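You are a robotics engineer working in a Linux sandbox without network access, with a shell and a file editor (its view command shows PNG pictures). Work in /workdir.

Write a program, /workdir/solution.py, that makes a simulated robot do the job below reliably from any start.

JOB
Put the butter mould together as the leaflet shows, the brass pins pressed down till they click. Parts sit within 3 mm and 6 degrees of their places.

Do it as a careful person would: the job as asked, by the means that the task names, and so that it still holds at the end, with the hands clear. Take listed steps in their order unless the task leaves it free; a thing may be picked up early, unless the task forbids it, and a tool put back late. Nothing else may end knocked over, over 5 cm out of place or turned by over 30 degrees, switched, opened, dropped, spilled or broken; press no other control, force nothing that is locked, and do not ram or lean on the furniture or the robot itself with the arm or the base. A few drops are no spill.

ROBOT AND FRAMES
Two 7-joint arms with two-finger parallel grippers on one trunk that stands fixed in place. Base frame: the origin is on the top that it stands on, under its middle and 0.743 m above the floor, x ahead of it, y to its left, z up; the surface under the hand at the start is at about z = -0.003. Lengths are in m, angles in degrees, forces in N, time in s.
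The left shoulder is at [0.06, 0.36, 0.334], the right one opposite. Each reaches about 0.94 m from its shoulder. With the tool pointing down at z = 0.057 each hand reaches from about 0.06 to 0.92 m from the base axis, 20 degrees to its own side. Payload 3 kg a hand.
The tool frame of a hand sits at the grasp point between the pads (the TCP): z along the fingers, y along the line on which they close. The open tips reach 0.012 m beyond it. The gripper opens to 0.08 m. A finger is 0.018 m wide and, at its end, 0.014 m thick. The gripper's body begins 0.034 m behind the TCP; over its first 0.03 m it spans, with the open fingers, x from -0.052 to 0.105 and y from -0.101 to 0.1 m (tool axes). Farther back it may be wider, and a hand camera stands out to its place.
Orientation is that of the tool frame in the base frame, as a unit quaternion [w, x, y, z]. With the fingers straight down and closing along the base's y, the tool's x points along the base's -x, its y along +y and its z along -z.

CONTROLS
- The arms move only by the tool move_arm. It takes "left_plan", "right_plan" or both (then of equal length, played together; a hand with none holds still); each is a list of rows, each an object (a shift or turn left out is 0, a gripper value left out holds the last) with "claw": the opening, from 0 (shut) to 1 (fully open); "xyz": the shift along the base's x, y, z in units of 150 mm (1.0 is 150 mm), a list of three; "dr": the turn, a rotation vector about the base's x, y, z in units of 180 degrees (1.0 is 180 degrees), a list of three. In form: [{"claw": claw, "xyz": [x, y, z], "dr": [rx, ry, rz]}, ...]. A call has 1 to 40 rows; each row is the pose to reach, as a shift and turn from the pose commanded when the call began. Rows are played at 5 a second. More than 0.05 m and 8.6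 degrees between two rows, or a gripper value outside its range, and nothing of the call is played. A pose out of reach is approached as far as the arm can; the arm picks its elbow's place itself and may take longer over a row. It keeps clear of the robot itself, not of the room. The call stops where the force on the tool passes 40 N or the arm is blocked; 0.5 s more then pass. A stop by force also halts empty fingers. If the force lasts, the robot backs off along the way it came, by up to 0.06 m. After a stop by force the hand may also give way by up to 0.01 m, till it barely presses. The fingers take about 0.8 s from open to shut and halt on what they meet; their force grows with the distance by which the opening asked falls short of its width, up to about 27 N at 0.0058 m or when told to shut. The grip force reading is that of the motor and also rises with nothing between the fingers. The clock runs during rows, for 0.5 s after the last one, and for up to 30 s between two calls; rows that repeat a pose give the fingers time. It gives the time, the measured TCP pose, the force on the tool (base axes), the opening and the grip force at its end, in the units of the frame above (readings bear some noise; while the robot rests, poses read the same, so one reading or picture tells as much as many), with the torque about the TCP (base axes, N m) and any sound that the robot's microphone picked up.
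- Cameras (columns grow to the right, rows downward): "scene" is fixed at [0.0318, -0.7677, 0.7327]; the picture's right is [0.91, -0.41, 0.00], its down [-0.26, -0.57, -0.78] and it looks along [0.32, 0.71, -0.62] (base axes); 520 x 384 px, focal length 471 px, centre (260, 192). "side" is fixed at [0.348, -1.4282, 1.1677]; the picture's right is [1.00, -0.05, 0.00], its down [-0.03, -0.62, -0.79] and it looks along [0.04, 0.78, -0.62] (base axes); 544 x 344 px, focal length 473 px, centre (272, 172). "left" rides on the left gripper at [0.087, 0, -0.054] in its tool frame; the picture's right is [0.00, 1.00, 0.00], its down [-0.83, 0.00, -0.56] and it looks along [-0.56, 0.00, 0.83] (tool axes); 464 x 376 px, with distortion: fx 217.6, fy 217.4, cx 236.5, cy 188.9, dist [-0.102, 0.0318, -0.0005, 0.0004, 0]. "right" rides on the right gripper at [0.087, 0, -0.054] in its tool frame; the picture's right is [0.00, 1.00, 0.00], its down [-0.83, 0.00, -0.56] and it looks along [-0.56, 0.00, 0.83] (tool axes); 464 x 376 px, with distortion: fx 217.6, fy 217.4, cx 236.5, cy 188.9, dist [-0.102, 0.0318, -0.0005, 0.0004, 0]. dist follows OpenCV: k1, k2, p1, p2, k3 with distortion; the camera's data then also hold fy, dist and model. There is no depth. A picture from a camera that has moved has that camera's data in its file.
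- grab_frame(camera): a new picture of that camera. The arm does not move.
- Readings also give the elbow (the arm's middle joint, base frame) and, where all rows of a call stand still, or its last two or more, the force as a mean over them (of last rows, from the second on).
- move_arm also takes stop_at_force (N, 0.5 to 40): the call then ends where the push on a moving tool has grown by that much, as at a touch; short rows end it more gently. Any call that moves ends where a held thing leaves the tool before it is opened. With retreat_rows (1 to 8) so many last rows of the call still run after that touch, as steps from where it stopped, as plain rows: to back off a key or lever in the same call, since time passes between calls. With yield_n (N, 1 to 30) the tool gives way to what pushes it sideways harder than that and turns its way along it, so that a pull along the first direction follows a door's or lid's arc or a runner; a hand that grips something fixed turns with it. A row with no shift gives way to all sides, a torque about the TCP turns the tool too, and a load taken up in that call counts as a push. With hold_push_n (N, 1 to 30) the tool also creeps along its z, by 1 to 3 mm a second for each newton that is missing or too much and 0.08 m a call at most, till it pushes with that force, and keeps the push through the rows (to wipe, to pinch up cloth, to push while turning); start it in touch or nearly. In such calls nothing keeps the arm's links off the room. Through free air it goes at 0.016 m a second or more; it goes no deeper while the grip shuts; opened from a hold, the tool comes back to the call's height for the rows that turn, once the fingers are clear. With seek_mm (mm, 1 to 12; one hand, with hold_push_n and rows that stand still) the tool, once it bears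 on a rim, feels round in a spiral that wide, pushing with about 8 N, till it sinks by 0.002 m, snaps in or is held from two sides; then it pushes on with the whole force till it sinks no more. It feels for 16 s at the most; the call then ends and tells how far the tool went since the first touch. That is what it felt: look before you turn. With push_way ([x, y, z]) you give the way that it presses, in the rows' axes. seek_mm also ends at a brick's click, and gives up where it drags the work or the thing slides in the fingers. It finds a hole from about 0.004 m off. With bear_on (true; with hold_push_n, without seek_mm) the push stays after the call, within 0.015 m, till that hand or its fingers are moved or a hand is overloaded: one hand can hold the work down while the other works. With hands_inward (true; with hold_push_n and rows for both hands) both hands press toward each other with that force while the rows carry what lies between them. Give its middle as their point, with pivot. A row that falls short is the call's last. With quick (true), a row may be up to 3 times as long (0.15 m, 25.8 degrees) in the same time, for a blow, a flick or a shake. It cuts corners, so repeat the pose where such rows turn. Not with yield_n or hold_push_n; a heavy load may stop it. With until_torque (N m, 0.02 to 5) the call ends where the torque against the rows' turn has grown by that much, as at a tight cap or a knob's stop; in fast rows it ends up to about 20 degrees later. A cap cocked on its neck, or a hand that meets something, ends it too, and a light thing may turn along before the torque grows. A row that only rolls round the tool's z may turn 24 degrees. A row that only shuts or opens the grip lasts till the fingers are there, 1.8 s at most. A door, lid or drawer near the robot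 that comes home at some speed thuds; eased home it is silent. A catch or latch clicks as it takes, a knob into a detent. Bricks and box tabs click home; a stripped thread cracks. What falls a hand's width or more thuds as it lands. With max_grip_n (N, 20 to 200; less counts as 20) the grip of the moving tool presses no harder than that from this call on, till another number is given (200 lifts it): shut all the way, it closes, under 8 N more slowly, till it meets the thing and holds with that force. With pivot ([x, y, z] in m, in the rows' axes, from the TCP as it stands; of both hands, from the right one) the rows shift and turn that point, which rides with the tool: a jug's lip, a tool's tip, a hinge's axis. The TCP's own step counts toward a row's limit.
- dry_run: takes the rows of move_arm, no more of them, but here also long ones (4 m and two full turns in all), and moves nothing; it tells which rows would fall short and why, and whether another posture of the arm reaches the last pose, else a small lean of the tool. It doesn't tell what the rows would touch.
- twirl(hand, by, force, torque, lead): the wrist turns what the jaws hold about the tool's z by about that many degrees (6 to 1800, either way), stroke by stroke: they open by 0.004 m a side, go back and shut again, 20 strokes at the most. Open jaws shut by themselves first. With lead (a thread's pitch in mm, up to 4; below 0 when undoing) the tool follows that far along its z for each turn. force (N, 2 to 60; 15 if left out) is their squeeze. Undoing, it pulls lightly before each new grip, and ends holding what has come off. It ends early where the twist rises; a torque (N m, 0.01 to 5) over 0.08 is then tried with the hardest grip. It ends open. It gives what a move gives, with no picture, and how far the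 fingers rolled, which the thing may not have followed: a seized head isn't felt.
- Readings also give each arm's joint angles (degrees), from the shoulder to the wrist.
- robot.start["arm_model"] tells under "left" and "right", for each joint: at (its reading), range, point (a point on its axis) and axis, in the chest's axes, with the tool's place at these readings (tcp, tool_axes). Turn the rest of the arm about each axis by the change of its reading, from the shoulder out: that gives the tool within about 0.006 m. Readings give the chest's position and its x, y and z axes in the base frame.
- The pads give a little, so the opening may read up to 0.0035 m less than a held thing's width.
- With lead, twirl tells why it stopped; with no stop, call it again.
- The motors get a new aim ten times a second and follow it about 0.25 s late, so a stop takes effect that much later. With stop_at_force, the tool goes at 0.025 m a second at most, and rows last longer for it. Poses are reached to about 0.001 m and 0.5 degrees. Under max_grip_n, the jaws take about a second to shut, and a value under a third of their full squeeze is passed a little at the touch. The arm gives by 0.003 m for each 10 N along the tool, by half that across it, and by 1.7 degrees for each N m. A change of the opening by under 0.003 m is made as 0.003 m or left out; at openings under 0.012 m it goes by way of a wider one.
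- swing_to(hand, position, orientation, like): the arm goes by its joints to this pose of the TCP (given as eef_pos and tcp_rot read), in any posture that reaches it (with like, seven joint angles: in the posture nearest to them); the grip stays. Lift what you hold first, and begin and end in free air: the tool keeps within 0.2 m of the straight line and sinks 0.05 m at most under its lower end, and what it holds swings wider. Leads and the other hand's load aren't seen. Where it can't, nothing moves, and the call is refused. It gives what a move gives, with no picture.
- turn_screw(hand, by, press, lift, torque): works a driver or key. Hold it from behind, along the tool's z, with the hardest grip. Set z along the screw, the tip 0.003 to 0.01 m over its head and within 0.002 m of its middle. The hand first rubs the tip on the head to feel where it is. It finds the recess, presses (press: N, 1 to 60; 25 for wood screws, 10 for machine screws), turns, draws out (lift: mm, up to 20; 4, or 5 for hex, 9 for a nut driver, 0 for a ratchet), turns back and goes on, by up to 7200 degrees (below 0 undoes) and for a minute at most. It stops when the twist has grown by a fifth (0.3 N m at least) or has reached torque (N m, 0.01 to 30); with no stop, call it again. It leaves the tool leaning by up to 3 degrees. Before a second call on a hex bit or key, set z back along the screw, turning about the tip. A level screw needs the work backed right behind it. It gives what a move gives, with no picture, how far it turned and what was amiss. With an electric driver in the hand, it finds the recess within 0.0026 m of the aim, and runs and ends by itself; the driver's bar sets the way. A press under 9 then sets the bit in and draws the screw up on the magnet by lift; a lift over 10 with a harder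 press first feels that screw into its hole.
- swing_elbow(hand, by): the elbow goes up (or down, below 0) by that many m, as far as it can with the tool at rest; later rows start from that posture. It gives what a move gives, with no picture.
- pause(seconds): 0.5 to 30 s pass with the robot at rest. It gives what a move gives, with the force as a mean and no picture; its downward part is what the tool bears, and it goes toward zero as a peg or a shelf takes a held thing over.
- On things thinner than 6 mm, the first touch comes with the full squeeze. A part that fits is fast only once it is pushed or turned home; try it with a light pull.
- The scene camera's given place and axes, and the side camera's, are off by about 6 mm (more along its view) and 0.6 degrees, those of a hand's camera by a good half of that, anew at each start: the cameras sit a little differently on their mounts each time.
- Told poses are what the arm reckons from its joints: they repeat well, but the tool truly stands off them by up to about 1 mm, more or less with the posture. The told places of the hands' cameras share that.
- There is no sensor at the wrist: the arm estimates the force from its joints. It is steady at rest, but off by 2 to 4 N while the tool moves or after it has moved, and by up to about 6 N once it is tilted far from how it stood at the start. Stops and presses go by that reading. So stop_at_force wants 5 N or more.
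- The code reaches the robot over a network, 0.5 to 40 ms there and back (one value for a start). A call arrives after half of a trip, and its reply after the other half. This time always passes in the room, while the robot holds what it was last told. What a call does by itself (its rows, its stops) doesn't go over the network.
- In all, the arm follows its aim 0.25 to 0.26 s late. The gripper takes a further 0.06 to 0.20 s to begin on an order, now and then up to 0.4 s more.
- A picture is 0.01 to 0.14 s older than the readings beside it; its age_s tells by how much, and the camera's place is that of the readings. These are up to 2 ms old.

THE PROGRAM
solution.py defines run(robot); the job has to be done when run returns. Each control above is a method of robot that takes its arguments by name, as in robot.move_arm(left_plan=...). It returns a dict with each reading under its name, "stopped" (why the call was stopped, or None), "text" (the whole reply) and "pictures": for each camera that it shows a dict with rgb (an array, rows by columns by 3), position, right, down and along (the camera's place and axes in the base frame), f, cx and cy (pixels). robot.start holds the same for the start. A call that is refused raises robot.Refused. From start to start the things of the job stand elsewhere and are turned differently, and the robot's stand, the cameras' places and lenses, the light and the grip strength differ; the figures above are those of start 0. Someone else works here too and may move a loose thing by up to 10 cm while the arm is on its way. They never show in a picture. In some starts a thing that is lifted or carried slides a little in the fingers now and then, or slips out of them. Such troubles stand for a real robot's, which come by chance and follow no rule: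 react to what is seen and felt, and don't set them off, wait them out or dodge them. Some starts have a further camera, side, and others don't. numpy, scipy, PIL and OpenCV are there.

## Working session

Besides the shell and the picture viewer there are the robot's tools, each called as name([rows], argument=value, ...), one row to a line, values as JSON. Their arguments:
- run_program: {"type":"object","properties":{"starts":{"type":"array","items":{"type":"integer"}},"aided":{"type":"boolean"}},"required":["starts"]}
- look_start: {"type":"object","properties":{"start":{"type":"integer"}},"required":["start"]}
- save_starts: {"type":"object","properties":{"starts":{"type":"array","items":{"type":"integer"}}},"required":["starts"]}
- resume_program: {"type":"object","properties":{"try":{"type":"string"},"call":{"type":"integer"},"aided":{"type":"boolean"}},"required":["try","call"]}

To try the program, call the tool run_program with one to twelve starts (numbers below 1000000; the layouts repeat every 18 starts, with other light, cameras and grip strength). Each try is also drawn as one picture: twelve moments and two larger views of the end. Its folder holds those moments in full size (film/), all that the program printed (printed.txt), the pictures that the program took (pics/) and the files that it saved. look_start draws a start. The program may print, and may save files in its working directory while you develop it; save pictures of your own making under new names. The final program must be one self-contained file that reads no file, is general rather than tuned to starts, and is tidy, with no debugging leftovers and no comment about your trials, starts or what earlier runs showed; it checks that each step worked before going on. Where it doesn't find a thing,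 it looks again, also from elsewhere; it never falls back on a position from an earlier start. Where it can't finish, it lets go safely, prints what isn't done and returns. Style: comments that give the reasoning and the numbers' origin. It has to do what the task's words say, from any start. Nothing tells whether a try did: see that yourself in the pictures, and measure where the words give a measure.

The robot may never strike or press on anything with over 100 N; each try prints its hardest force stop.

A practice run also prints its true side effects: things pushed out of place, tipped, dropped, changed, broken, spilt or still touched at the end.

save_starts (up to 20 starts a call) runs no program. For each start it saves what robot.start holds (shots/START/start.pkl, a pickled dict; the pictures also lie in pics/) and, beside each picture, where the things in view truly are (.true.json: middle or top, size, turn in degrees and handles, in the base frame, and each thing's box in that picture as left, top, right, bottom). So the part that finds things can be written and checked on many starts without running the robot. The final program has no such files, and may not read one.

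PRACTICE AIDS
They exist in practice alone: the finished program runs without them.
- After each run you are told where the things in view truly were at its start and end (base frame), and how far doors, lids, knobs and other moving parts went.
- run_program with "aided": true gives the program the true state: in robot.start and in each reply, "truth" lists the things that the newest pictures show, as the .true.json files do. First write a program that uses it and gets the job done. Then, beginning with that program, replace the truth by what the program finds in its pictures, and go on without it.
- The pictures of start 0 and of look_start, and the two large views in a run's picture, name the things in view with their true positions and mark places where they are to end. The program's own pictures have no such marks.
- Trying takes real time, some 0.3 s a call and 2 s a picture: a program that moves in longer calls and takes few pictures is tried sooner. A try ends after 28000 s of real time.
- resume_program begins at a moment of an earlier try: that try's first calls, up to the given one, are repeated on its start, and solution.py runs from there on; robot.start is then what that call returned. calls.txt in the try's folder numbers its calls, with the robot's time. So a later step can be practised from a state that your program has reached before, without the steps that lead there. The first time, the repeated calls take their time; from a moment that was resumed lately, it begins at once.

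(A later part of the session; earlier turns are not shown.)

```bash
cd /workdir && cat src/c_vision.py
```

```text
# ---------------------------------------------------------------------------
# Seeing
# ---------------------------------------------------------------------------

def play(shift_mm, turn_degrees):
    """How far a pose may be off (one sigma) along and about the x, y and z of what carries it."""
    return np.r_[np.broadcast_to(shift_mm, 3) * MM, np.radians(np.broadcast_to(turn_degrees, 3))]


LYING = play((30, 30, 0.5), (0.15, 0.15, 20))  # free on the table; the rest is the arm's own error
SLOTTED = play(1.5, 1.5)
HELD = play((3, 0.3, 3), (0.4, 4, 0.4))  # the pads centre a part, but it may slide and pivot between them
HELD_ROUND = play((3, 0.3, 3), 4)
SEEN, SURE = 0.45, 0.75  # values of Scene.match: a right pose gives 0.55 to 0.95


class Frame:
    """A pose that pictures can correct: its `rest` pose on the parent, and an offset from that."""

    def __init__(self, parent, rest, freedom):
        self.put(parent, rest, freedom)

    def put(self, parent, rest, freedom):
        self.parent, self.rest, self.freedom, self.offset = parent, rest, freedom, np.zeros(6)

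    def hand_to(self, parent, freedom):
        self.put(parent, inv(parent.T) @ self.T, freedom)

    @property
    def carrier(self):
        return self.parent.T if self.parent else pose()

    @property
    def local(self):
        return pose(self.rest[:3, 3]) @ from_vector(self.offset) @ pose(axes=self.rest[:3, :3])

    @property
    def T(self):
        return self.carrier @ self.local

    def rides_on(self, other):
        return self is other or (isinstance(self.parent, Frame) and self.parent.rides_on(other))


class Thing(Frame):
    def __init__(self, shape, parent, rest, freedom):
        super().__init__(parent, rest, freedom)
        self.shape = shape

    @property
    def boxes(self):
        return moved(self.T, self.shape.boxes)

    @property
    def middle(self):
        return apply(self.T, self.shape.middle)


def sample(image, pixels, how=cv2.INTER_LINEAR):
    return cv2.remap(image, pixels.astype(np.float32), None, how)


Edges = namedtuple("Edges", "points slopes misses weights colours")


class View(Frame):
    """A hand camera's picture. Its own offset is the error of the arm's told pose."""

    def __init__(self, picture, mount, robot_boxes):
        axes = Rotation.from_matrix(np.c_[picture["right"], picture["down"], picture["along"]]).as_matrix()
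        super().__init__(None, pose(picture["position"], axes), play(0.4, 0.09))
        self.mount, self.lens = mount, np.array(picture["dist"], float)
        self.focal, self.centre = np.array([picture["f"], picture["fy"]]), np.array([picture["cx"], picture["cy"]])
        self.image = cv2.GaussianBlur(picture["rgb"].astype(np.float32), (0, 0), 0.6)
        height, width = self.image.shape[:2]
        coarse = (np.dstack(np.meshgrid(np.arange(1, width, 2), np.arange(1, height, 2))) - self.centre) / self.focal
        flat = cv2.undistortPoints(coarse.reshape(-1, 1, 2), np.eye(3), self.lens)[:, 0]
        self.rays = np.vstack([flat.T, np.ones(len(flat))]).astype(np.float32)
        self.free_depth = np.pad(self.depth_of(robot_boxes)[4:-4, 4:-4], 4)

        # Colours are taken relative to the table's grey: the darker of the nearly neutral pixels.
        logs = np.log(cv2.GaussianBlur(self.image, (0, 0), 0.8) + 10)
        neutral = logs[self.free_depth > 8]
        warmth = neutral[:, 0] - neutral[:, 2]
        neutral = neutral[warmth < np.percentile(warmth, 5) + 0.2]
        grey = np.median(neutral[neutral[:, 1] <= np.percentile(neutral[:, 1], 60)], 0)
        red, green, blue = cv2.split(logs - grey)
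        warmth = red - blue  # table within 0.08, walls and leaflet 0.1, drainers 0.25, wood and brass more
        wood = np.clip((warmth - 0.11) / 0.1, 0, 1)
        reddish = np.clip(((red - green) / np.maximum(warmth, 0.01) - 0.33) / 0.08, 0, 1)  # pale 0.32, red 0.42
        # For each colour, from 1 where a pixel has it to 0 where it shows the table.
        self.evidence = {"yellow": wood * (1 - 0.25 * reddish), "red": wood * (0.6 + 0.4 * reddish),
                         "light": np.clip((warmth + 0.12 * green - 0.08) / 0.06, 0, 1)}

    @property
    def T(self):
        return self.rest @ from_vector(self.mount.offset + self.offset)

    def project(self, points):
        """Pixel indices and depths. The told centre counts from a pixel's corner, hence the half."""
        x, y, depth = np.moveaxis(apply(inv(self.T), points), -1, 0)
        x, y = (np.where(depth > 0.01, np.clip(c / np.maximum(depth, 0.01), -3, 3), 3) for c in (x, y))
        k1, k2, p1, p2, k3 = self.lens
        r = x * x + y * y
        gain = 1 + r * (k1 + r * (k2 + r * k3)) + 2 * (p1 * y + p2 * x)
        return np.stack([x * gain + p2 * r, y * gain + p1 * r], -1) * self.focal + self.centre - 0.5, depth

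    def depth_of(self, boxes):
        """The depth at which each pixel's ray meets one of the boxes; 9 m where it meets none."""
        depth = np.full(self.rays.shape[1], 9, np.float32)
        for T, size in zip((inv(boxes.T) @ self.T).astype(np.float32), boxes.size.astype(np.float32)):
            slowness = 1 / (T[:3, :3] @ self.rays + 1e-12)
            middle, half = -T[:3, 3:] * slowness, (size[:3, None] + size[3]) * abs(slowness)
            enters, leaves = (middle - half).max(0), (middle + half).min(0)
            depth = np.where((0 < enters) & (enters < leaves), np.minimum(depth, enters), depth)
        return depth.reshape(len(self.image) // 2, -1).repeat(2, 0).repeat(2, 1)

    def behind(self, points, things):
        """Which points the things hide."""
        hidden, eye = np.zeros(len(points), bool), self.T[:3, 3]
        for thing in things:
            back = inv(thing.T)
            hidden |= thing.shape.hides(apply(back, eye), apply(back, points))
        return hidden

    def edges(self, thing, things, reach):
        """Look for the thing's edges within `reach` pixels of where its model puts them.

        For each model point: how many pixels outward the edge lies (miss), how clear it is
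        (weight), by how many pixels a shift of the point would move it (slope), and whether
        the colours on its two sides are the expected ones.
        """
        T, eye = thing.T, self.T[:3, 3]
        points, along, outward = thing.shape.outline(apply(inv(T), eye), 3 / self.focal[0])
        points = apply(T, points)
        pixels, depth = self.project(points)
        column, row = np.clip(pixels + 0.5, 0, np.array(self.free_depth.shape[::-1]) - 1).astype(int).T
        seen = depth.clip(MM) < self.free_depth[row, column]
        if seen.any():
            nearer = points + (eye - points) * 2 * MM / depth[:, None]  # an edge that rests on something shows
            seen &= ~self.behind(nearer, [other for other in things if other is not thing])
        if not seen.any():
            return Edges(points[seen], points[seen], *np.zeros((3, 0)))
        points, pixels = points[seen], pixels[seen]
        motion = (self.project(points[:, None] + 1e-5 * np.eye(3))[0] - pixels[:, None]) / 1e-5
        tangent = np.einsum("nij,ni->nj", motion, along[seen] @ T[:3, :3].T)
        tangent /= norm(tangent, axis=1, keepdims=True)
        normal = tangent[:, ::-1] * (1, -1)
        normal *= np.where(np.einsum("nij,ni,nj->n", motion, outward[seen] @ T[:3, :3].T, normal) < 0, -1, 1)[:, None]
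        slopes = np.einsum("nij,nj->ni", motion, normal)

        def across(steps, aside=0):
            return (pixels + aside * tangent)[:, None] + steps[:, None] * normal[:, None]

        steps = np.arange(-reach - 1, reach + 1.1, 0.5)
        profile = sum(sample(self.image, across(steps, k), cv2.INTER_CUBIC) for k in (-1, 0, 1)) / 3
        change, steps = norm(profile[:, 2:] - profile[:, :-2], axis=2), steps[2:-2]
        peaks = (change[:, 1:-1] >= change[:, :-2]) & (change[:, 1:-1] > change[:, 2:])
        # Colour bleeds by about 2 pixels, so the outside is judged at 3.5: wood or table?
        beside = points + 3.5 * slopes / (slopes ** 2).sum(1, keepdims=True)
        backed = self.behind(eye + 9 * (beside - eye), [other for other in things if other.shape is not LEAFLET])
        inside, outside = (sample(self.evidence[thing.shape.colour], across(steps + k)) for k in (-1, 3.5))
        colours = inside * (1 - abs(np.minimum(2 * outside, 1) - backed[:, None]))
        best = (peaks * change[:, 1:-1] * (0.1 + colours) * np.exp(-(steps / reach) ** 2)).argmax(1)
        rows = np.arange(len(points))
        before, peak, after = (change[rows, best + k] for k in range(3))
        misses = steps[best] + np.clip((before - after) / np.minimum(before - 2 * peak + after, -1e-6), -1, 1) / 4
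        weights = np.clip((peak - 4) / 15, 0, 1) * peaks[rows, best]  # grain alone makes about 4 levels a pixel
        return Edges(points, slopes, misses, weights, colours[rows, best])

    def layer(self, image, points):
        return sample(image, self.project(points)[0])


class Scene:
    """The table, the things found on it so far, and the ways to measure them."""

    def __init__(self):
        self.table = Frame(None, pose(), play((0.001, 0.001, 10), (0.02, 0.02, 0.001)))
        self.things = []

    def group(self, thing):
        """The thing with all that sits on it."""
        return [other for other in self.things if other.rides_on(thing)]

    def adjust(self, views, free, reaches=(8, 5, 3, 2, 2)):
        """Move the free frames till the models' edges lie on the pictures' (robust least squares)."""
        moving = [thing for thing in self.things if any(thing.rides_on(frame) for frame in free)]
        stiffness = np.concatenate([frame.freedom for frame in free]) ** -2
        # What lies loose has no place to be drawn back to; there the stiffness only damps the steps.
        anchor = stiffness * np.concatenate([frame.freedom < play(20, 15) for frame in free])
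        for reach in reaches:
            rows = []
            for view, thing in itertools.product(views, moving):
                edges = view.edges(thing, self.things, reach)
                effect = np.zeros((len(edges.points), len(stiffness)))
                for k, frame in enumerate(free):
                    sign = thing.rides_on(frame) - (frame in (view, view.mount))
                    if sign:
                        T = pose(frame.T[:3, 3], frame.carrier[:3, :3]) if sign > 0 else view.T
                        moments = np.cross(edges.points - T[:3, 3], edges.slopes)
                        effect[:, 6 * k:6 * k + 6] = sign * np.c_[edges.slopes @ T[:3, :3], moments @ T[:3, :3]]
                rows.append((effect, edges.misses, edges.weights * (0.2 + 0.8 * edges.colours)))
            effect, misses, weights = (np.concatenate(column) for column in zip(*rows))
            offsets, step = np.concatenate([frame.offset for frame in free]), np.zeros(len(stiffness))
            for tolerance in reach / np.array([1, 2, 4, 5]):  # what stays far off is some other edge
                weighted = effect.T * weights / (1 + ((misses - effect @ step) / tolerance) ** 2)
                step = np.linalg.solve(weighted @ effect + np.diag(stiffness), weighted @ misses - anchor * offsets)
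            for frame, offset in zip(free, (offsets + step).reshape(-1, 6)):
                frame.offset = offset

    def match(self, things, views):
        """How well the pictures bear the models out (0 to 1), and on how many edge points.

        It is the share of points that have an edge within a pixel, between the right colours.
        """
        found = [view.edges(thing, self.things, 2) for view, thing in itertools.product(views, things)]
        good = np.concatenate([(abs(e.misses) < 1) * np.minimum(3 * e.weights, 1) * e.colours for e in found])
        return good.sum() / (len(good) + 5), len(good)

    def floor(self, centre, cells, cell):
        """A square grid on the table's plane, along its edges."""
        line = np.arange(-cells, cells + 1) * cell
        x, y, _ = apply(inv(self.table.T), centre)
        return apply(self.table.T, np.dstack(np.meshgrid(line + x, line + y, 0, indexing="ij")))

    def find_table(self, views):
        """Lay the table's rectangle over its colour, in a map of 1 cm cells round the robot."""
        floor = apply(pose((0, 0, self.table.T[2, 3])), np.dstack(np.mgrid[-150:151, -150:151, :1]) * 0.01)
        dark = np.zeros(floor.shape[:2], np.float32)
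        for view in views:  # things can hide the table but not feign it, so seeing it counts double
            dark += view.layer((2 - 3 * view.evidence["light"]) * (view.free_depth > 8), floor)
        dark, best = dark.clip(-1, 1), []
        for yaw in np.arange(-90, 90, 0.5):
            turned_map = cv2.warpAffine(dark, cv2.getRotationMatrix2D((150, 150), -yaw, 1), dark.shape)
            fill = cv2.blur(turned_map, np.round(TABLE[::-1] / 0.01).astype(int))[150:]  # the robot is on its near half
            i, j = np.unravel_index(fill.argmax(), fill.shape)
            best.append((fill.max(), turn("z", yaw) @ pose((i * 0.01, j * 0.01 - 1.5, 0))))
        fill, self.table.rest = max(best, key=lambda entry: entry[0])
        self.dark = dark  #DEV
        return fill

    def template(self, thing, cell):
        """Points on top of the group (weights adding up to 1) and in a ring round it (to -1).

        Rows are x, y from the thing, height over the table, weight.
        """
        origin = self.table.T @ pose((*thing.rest[:2, 3], 0))
        group = [(member.shape, inv(origin) @ member.T) for member in self.group(thing)]
        corners, rim = np.vstack([apply(T, shape.corners) for shape, T in group]), np.array([4.5, 4.5, 0]) * cell
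        grid = np.stack(np.meshgrid(*map(np.arange, corners.min(0) - rim, corners.max(0) + rim, [cell] * 3)), -1)
        gaps = [shape.outside(apply(inv(T), grid.reshape(-1, 3))) for shape, T in group]
        solid = np.min(gaps, 0).reshape(grid.shape[:3]) < cell / 4
        top, covered = (solid * grid[..., 2]).max(2), solid.any(2).astype(np.uint8)
        ring = cv2.dilate(covered, np.ones((7, 7))) > cv2.dilate(covered, np.ones((3, 3)))
        rows = []
        for where, height, weight, count in ((covered > 0, top, 1, 120), (ring, 0 * top, -0.5, 70),
                                             (ring, cv2.dilate(top, np.ones((7, 7))), -0.5, 70)):
            points = np.c_[grid[where][:, 0, :2], height[where]]
            points = points[np.random.default_rng(len(rows)).permutation(len(points))[:count]]
            rows.append(np.c_[points, np.full(len(points), weight / len(points))])
        return np.vstack(rows)

    def unexplained(self, view, known):
        """Mask of the pixels that look onto the table and show neither the robot nor a known thing."""
        top = Boxes(self.table.T[None], np.array([[*(TABLE / 2 - 0.02), MM, 0]]))
        mask = (view.free_depth > 8) & (view.depth_of(top) < 8)
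        for T, size in (thing.boxes for thing in known):
            mask &= view.depth_of(Boxes(T, size + (0, 0, 0, 3 * MM))) > 8
        return mask.astype(np.float32)

    def candidates(self, thing, views, centre, radius, count):
        """Rest poses, level shifts and turns of its own, at which its colour fills its template best."""
        cell = 0.015 if thing.shape is LEAFLET else 0.005
        template = self.template(thing, cell)
        pad, half = int(norm(template[:, :2], axis=1).max() / cell) + 2, int(radius / cell)
        floor = self.floor(centre, half + pad, cell)
        masks = [self.unexplained(view, [t for t in self.things if not t.rides_on(thing)]) for view in views]
        images = [np.dstack([(2 * view.evidence[thing.shape.colour] - 1) * mask, mask])
                  for view, mask in zip(views, masks)]
        levels, layers = np.round(template[:, 2] / (2 * cell)), {}
        for level in set(levels):
            total = sum(view.layer(image, floor + (0, 0, 2 * cell * level)) for view, image in zip(views, images))
            layers[level] = total[..., 0] / (total[..., 1] + 0.3)
        upright = thing.T[2, 2] > 0.9 and thing.shape is not LONG_DRAINER
        yaws = np.arange(0, 360 / len(equal_turns(thing.shape)) if upright else 360, 6)
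        if thing.shape is LEAFLET:
            yaws = np.arange(-30, 31, 3)  # it faces the table's front
        scores = np.zeros((len(yaws), 2 * half + 1, 2 * half + 1), np.float32)
        for score, yaw in zip(scores, yaws):
            cells = np.round(apply(turn("z", yaw), template[:, :3])[:, :2] / cell).astype(int) + pad
            for (i, j), level, weight in zip(cells, levels, template[:, 3].tolist()):
                score += weight * layers[level][i:i + len(score), j:j + len(score)]
        found = []
        for _ in range(count):
            k, i, j = np.unravel_index(scores.argmax(), scores.shape)
            x, y, _ = apply(inv(self.table.T), floor[i + pad, j + pad])
            found.append(pose((x, y, thing.rest[2, 3]), (turn("z", yaws[k]) @ thing.rest)[:3, :3]))
            scores[np.arange(k - 4, k + 5) % len(yaws), max(i - 6, 0):i + 7, max(j - 6, 0):j + 7] = -9
        return found

    def overlaps(self, thing):
        others = [other.boxes for other in self.things if not other.rides_on(thing)]
        return bool(others) and clearance(moved(thing.T[None], thing.shape.boxes), joined(others))[0] < -8 * MM

    def best_of(self, thing, starts, views, reaches):
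        """Fit from each (rest, offset) in the picture that shows most of it, and keep the best match."""
        results = []
        for thing.rest, thing.offset in starts:
            view = max(views, key=lambda v: self.match([thing], [v])[1])
            self.adjust([view], [thing], reaches)
            match = self.match(self.group(thing), [view])[0] * (thing.parent is not self.table or not self.overlaps(thing))
            results.append((match, thing.rest, thing.offset))
        match, thing.rest, thing.offset = max(results, key=lambda result: result[0])
        self.results = results  #DEV
        return match

    def find(self, thing, views, centre, radius):
        """Put a thing that lies on the table where it matches best within the radius; returns that match."""
        thing.offset = np.zeros(6)
        starts = [(rest, thing.offset) for rest in self.candidates(thing, views, centre, radius, 8)]
        return self.best_of(thing, starts, views, (10, 7, 5, 3, 2))

    def track(self, thing, view):
        """Measure a thing on the table anew, searching the 10 cm it may have been moved. Is it there?"""
        before, centre = (thing.rest, thing.offset), thing.middle
        match = self.best_of(thing, [before], [view], (10, 7, 5, 3, 2))
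        if match < SURE or norm(thing.middle - centre) > 4 * MM:
            fitted = (thing.rest, thing.offset)
            if self.find(thing, [view], centre, 0.14) < match + 0.05:
                thing.rest, thing.offset = fitted
        match, count = self.match(self.group(thing), [view])
        note('track', thing, match, count)  #DEV
        if match < SEEN or count < 30:
            thing.rest, thing.offset = before
            return False
        return True
```

```bash
cd /workdir && cat src/d_arm.py
```

```text
# ---------------------------------------------------------------------------
# The arms
# ---------------------------------------------------------------------------

CAMERA = pose((0.087, 0, -0.054)) @ turn("y", -34)  # a hand camera in its tool frame, looking along z
# The foot and the leaning pole of the stand between the arms.
STAND = joined([boxes_around([cuboid(110, 110, (0, 60)), cuboid((-110, 70), 56, (60, 115))], 5 * MM),
                capsule(np.array([0, 0, 0.11]), (-0.12, 0, 0.9), 0.03)])


def hand_solids(opening):
    """Fingers and body of a hand in its tool frame, from the gripper's data and its looks."""
    w = opening / 2 / MM
    fingers = [cuboid(width, (w * s, (w + thick) * s), z) for s in BOTH
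               for width, thick, z in ((20, 15, (-10, 12)), (21, 21, (-22, -10)), (23, 27, (-36, -22)))]
    body = [cuboid(46, 204, (-60, -34)), cuboid(64, 204, (-100, -60)), cuboid((-52, -20), 44, (-80, -45)),
            cuboid((78, 107), 26, (-78, -46)), cuboid((30, 100), 24, (-125, -70))]  # camera and its rod
    return fingers, body


def hand_boxes(opening, margin=MM):
    """The hand, with a margin round the fingers, which are aimed by eye, and thrice that round the rest."""
    fingers, body = hand_solids(opening)
    return joined([boxes_around(fingers, margin), boxes_around(body, 3 * margin)])


def spun(v, axis, angle):
    """Vectors turned about a unit axis."""
    along, angle = (v @ axis)[..., None] * axis, angle[..., None]
    return along + np.cos(angle) * (v - along) + np.sin(angle) * np.cross(axis, v)


def angle_about(axis, u, v):
    """The turn about the axis that brings u nearest to v."""
    return np.arctan2(np.cross(u, v) @ axis, (u * v).sum(-1) - (u @ axis) * (v @ axis))


def angle_giving(axis, u, v, product, branch):
    """The turn of u about the axis after which u . v equals the product (NaN if there is none)."""
    most = norm(np.cross(u, axis), axis=-1) * norm(np.cross(v, axis), axis=-1) + 1e-12
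    cosine = (product - (u @ axis) * (v @ axis)) / most
    return angle_about(axis, u, v) + branch * np.arccos(np.where(abs(cosine) <= 1, cosine, np.nan))


class Chain:
    """Kinematics and bulk of one arm, from robot.start["arm_model"]. Works on stacks of postures."""

    def __init__(self, model, chest):
        self.rest, self.limits = np.radians(model["at"]), np.radians(model["range"])
        p = self.points = apply(chest, model["point"])
        a = np.array(model["axis"]) @ chest[:3, :3].T
        a = self.axes = a / norm(a, axis=1, keepdims=True)
        self.tool = chest @ pose(model["tcp"], Rotation.from_matrix(np.transpose(model["tool_axes"])).as_matrix())
        self.shoulder = p[0]
        self.twists = np.zeros((7, 4, 4))
        self.twists[:, :3, :3], self.twists[:, :3, 3] = np.cross(np.eye(3), a[:, None]), np.cross(p, a)
        forearm = p[4] + a[4] * ((p[3] - p[4]) @ a[4])
        flange = self.tool[:3, 2]
        # Capsules 0.1 to 0.13 m thick round the links and joint housings, by carrying joint.
        links = [(0, capsule(p[0] - (0, 0, 0.33), p[0], 0.07)),
                 (0, capsule(p[1] - 0.07 * a[1], p[1] + 0.07 * a[1], 0.065)),
                 (1, capsule(p[1], p[2], 0.06)),
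                 (2, capsule(p[3] - 0.06 * a[3], p[3] + 0.06 * a[3], 0.06)),
                 (3, capsule(forearm, p[4], 0.06)),
                 (4, capsule(p[5] - 0.08 * a[5], p[5] + 0.08 * a[5], 0.05)),
                 (6, capsule(p[6] - 0.05 * flange, p[6] - 0.14 * flange, 0.05))]
        self.carrier, self.links = [j for j, _ in links], joined([c for _, c in links])

    def shifts(self, q):
        """How each link has moved from the rest posture: (n, 7, 4, 4)."""
        angle = (np.atleast_2d(q) - self.rest)[..., None, None]
        D = np.eye(4) + np.sin(angle) * self.twists + (1 - np.cos(angle)) * (self.twists @ self.twists)
        for j in range(1, 7):
            D[:, j] = D[:, j - 1] @ D[:, j]
        return D

    def forward(self, q):
        return self.shifts(q)[:, 6] @ self.tool

    def inverse(self, targets):
        """Postures (n, 48, 7) for n tool poses, each with a cost: infinite if it is not possible.

        The last joint is tried every 15 degrees. The other six then follow in closed
        form, in two branches, since axes 1 to 3 meet in the shoulder and 5 and 6 in the wrist.
        """
        a, (shoulder, elbow, wrist, flange) = self.axes, self.points[[0, 3, 4, 6]]
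        back = (self.tool @ inv(targets))[:, None, None]  # takes each target to the rest pose

        def backward(v, joints):
            v = (back[..., :3, :3] @ v[..., None])[..., 0]
            for j in joints:
                v = spun(v, a[j], d[j])
            return v

        across = np.cross((0, 0, 1), targets[:, None, None, :3, 3] - shoulder)
        across /= norm(across, axis=-1, keepdims=True)  # axes 4 and 6 of an upright arm
        d = {6: angle_about(a[6], backward(across, ()), a[5]) + np.radians(np.arange(0, 360, 15))[:, None]}
        reach = spun(backward(shoulder, ()) + back[..., :3, 3] - flange, a[6], d[6]) + flange - wrist
        fore, upper = wrist - elbow, shoulder - elbow
        bend = -np.sign(angle_about(a[3], fore, upper))
        d[3] = angle_giving(a[3], fore, upper, (fore @ fore + upper @ upper - (reach ** 2).sum(-1)) / 2, bend)
        folded = spun(upper, a[3], -d[3]) - fore
        d[5] = angle_giving(a[5], reach, a[4], folded @ a[4], np.array(BOTH))
        d[4] = angle_about(a[4], spun(reach, a[5], d[5]), folded)
        first, second = (backward(axis, (6, 5, 4, 3)) for axis in a[:2])
        d[2] = (angle_giving(a[2], first, a[1], 0, 1) + self.rest[2] + np.pi / 2) % np.pi - np.pi / 2 - self.rest[2]
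        d[1] = angle_about(a[1], spun(first, a[2], d[2]), a[0])
        d[0] = angle_about(a[0], spun(spun(second, a[2], d[2]), a[1], d[1]), a[1])
        q = self.rest + np.stack(np.broadcast_arrays(*(d[j] for j in range(7))), -1)
        centre = self.limits.mean(1)
        q = (q - centre + np.pi) % (2 * np.pi) - np.pi + centre
        spare = np.degrees(np.minimum(q - self.limits[:, 0], self.limits[:, 1] - q).min(-1))
        lean = np.degrees(np.arccos(np.clip(backward(across, (6, 5, 4)) @ a[3], -1, 1)))
        # An upright elbow, untwisted links and room to the joints' limits cost least.
        cost = (lean / 30) ** 2 + abs(q[..., 2]) / 4 + q[..., 4] ** 2 / 2 + np.maximum(0, 12 - spare) / 6
        cost = np.where((spare > 3) & (lean < 65), cost, np.inf)
        return q.reshape(-1, 48, 7), cost.reshape(-1, 48)

    def best(self, targets):
        q, cost = self.inverse(targets)
        return q[np.arange(len(q)), cost.argmin(1)], cost.min(1)

    def boxes(self, q, on_tool):
        D = self.shifts(q)
        links = Boxes(D[:, self.carrier] @ self.links.T, self.links.size)
        return joined([links, moved(D[:, 6] @ self.tool, on_tool)])

    def room(self, q, on_tool, obstacles):
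        """Clearance of each posture from the obstacles and from the arm's own column."""
        T, size = self.boxes(q, on_tool)
        size[2:7, 3] += 0.01  # the robot places its elbow itself, so links need some play
        column = Boxes(self.links.T[:2], self.links.size[:2])
        hand = Boxes(inv(self.shifts(q)[:, :1]) @ T[:, 5:], size[5:])
        return np.minimum(clearance(Boxes(T[:, 3:], size[3:]), obstacles), clearance(hand, column) - 0.01)


@cache
def grasps(shape):
    """Ways to hold a part: tool poses in its frame, with their widths and a cost.

    The fingers come through any face of the grip box, 24 mm deep (a pad's length) or
    till 2 mm short of the far face. Best is upright and in the middle; where that
    leaves no room, the hand shifts along the part or tilts about the line it closes on.
    """
    middle, size = shape.grip.mean(0), np.ptp(shape.grip, axis=0)
    found = []
    for axes in Rotation.create_group("O").as_matrix():
        length, width, height = abs(size @ axes)
        if width > 0.07:
            continue
        shifts = (0,) if length < 0.05 else np.linspace(-1, 1, 3 if length < 0.1 else 5) * (length / 2 - 0.02)
        depths = min(0.024, height - 0.002) * np.array([1] if shape.is_round else [1, 0.6])
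        for spin, shift, depth, tilt in itertools.product((0, 30, 60) if shape.is_round else (0,), shifts, depths,
                                                          (0, 14, -14, 27, -27, 40, -40, 55, -55)):
            # Tilted, a corner of the 20 mm wide tip reaches deepest.
            reach = 0.012 * np.cos(np.radians(tilt)) + 0.01 * np.sin(np.radians(abs(tilt)))
            tool = pose(middle, axes) @ pose((shift, 0, depth - reach - height / 2)) @ turn("y", tilt)
            found.append((turn("z", spin) @ tool, width, abs(tilt) / 20 + abs(shift) / 0.02 + (depth < depths[0])))
    return [np.array(column) for column in zip(*found)]


class Arm:
    """One arm's controls. All arms share `readings`, the robot's latest reply."""

    def __init__(self, robot, hand, readings):
        self.robot, self.hand, self.readings = robot, hand, readings
        chest = pose(readings["chest position"], np.transpose(readings["chest axes"]))
        self.chain = Chain(readings["arm_model"][hand], chest)
        self.mount = Frame(None, pose(), play(3, 0.35))  # how its camera sits off the told pose
        self.parked = False

    @property
    def T(self):
        w, x, y, z = self.readings[self.hand + "_tcp_rot"]
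        return pose(self.readings[self.hand + "_eef_pos"], Rotation.from_quat([x, y, z, w]).as_matrix())

    @property
    def joints(self):
        return np.radians(self.readings[self.hand + "_joint angles"])

    @property
    def opening(self):
        return self.readings[self.hand + "_gripper_width"]

    @property
    def boxes(self):
        T, size = self.chain.boxes(self.joints, hand_boxes(self.opening))
        links = len(self.chain.carrier)  # the hand's told pose is more exact than the model's
        return joined([Boxes(T[0, :links], size[:links]), moved(self.T, hand_boxes(self.opening, 0))])

    def play(self, rows, **options):
        reply = self.robot.move_arm(**{self.hand + "_plan": rows}, **options)
        self.readings.update(reply)
        return reply

    def move(self, target, step=0.03, **options):
        """A straight move of the tool, `step` a row."""
        shift, twist = (target - self.T)[:3, 3], to_vector(target @ inv(self.T))[3:]
        count = min(40, 1 + int(max(norm(shift) / step, np.degrees(norm(twist)) / 6)))
        return self.play([{"xyz": (shift * t / 0.15).tolist(), "dr": (twist * t / np.pi).tolist()}
                          for t in np.arange(1, count + 1) / count], **options)

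    def set_opening(self, width):
        self.play([{"claw": min(1.0, float(width) / 0.08)}])

    def swing(self, q):
        T = self.chain.forward(q)[0]
        x, y, z, w = Rotation.from_matrix(T[:3, :3]).as_quat().tolist()
        self.readings.update(self.robot.swing_to(hand=self.hand, position=T[:3, 3].tolist(),
                                                 orientation=[w, x, y, z], like=np.degrees(q).tolist()))
        if self.readings["stopped"]:
            raise Setback(f"the {self.hand} arm was stopped on its way")

    def bearing(self, point):
        x, y = (point - self.chain.shoulder)[:2]
        return np.degrees(np.arctan2(y, x))

    def out(self, bearing, radius, height):
        """A frame at this bearing and distance from the shoulder, with x pointing outward."""
        return pose(self.chain.shoulder * (1, 1, 0)) @ turn("z", bearing) @ pose((radius, 0, height))

    def route(self, goal, on_tool, obstacles):
        """Postures to swing through: straight in the joints if that is free, else by way of high ones."""
        chain = self.chain

        def is_free(a, b):
            q = np.linspace(a, b, 3 + int(abs(b - a).max() / 0.06))
            room, path = chain.room(q, on_tool, obstacles), chain.forward(q)[:, :3, 3]
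            # 2 cm of room unless an end has less, and well inside swing_to's own limits
            # on straying and sinking, beyond which it would choose another way.
            return (room.min() >= min(0.02, room[0], room[-1]) - 1 * MM
                    and norm(path - np.linspace(path[0], path[-1], len(q)), axis=1).max() < 0.15
                    and path[:, 2].min() > path[[0, -1], 2].min() - 0.035)

        if is_free(self.joints, goal):
            return [goal]
        attitudes = [turn("z", spin - self.bearing(T[:3, 3])) @ pose(axes=T[:3, :3])
                     for T in chain.forward([self.joints, goal]) for spin in (0, 90, 180, 270)]
        places = [self.out(*p) for p in itertools.product(range(-120, 121, 20), (0.36, 0.5), (0.3, 0.42, 0.58))]
        q, cost = chain.best((np.array(places)[:, None] @ np.array(attitudes)).reshape(-1, 4, 4))
        q = q[cost < 2]
        nodes = np.vstack([self.joints, goal, q[chain.room(q, on_tool, obstacles) > 0.03]])
        length = norm((nodes[:, None] - nodes) * (1, 1, 1, 1, 0.5, 0.5, 0.3), axis=2) + 0.3
        for _ in range(300):
            before = dijkstra(length, indices=1, return_predecessors=True)[1]
            if before[0] < 0:
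                break
            way = [0]
            while way[-1] != 1:
                way.append(before[way[-1]])
            blocked = [(i, j) for i, j in zip(way, way[1:]) if not is_free(nodes[i], nodes[j])]
            if not blocked:
                return nodes[way[1:]]
            for i, j in blocked:
                length[i, j] = length[j, i] = np.inf
        raise Setback(f"no free way for the {self.hand} arm")
```

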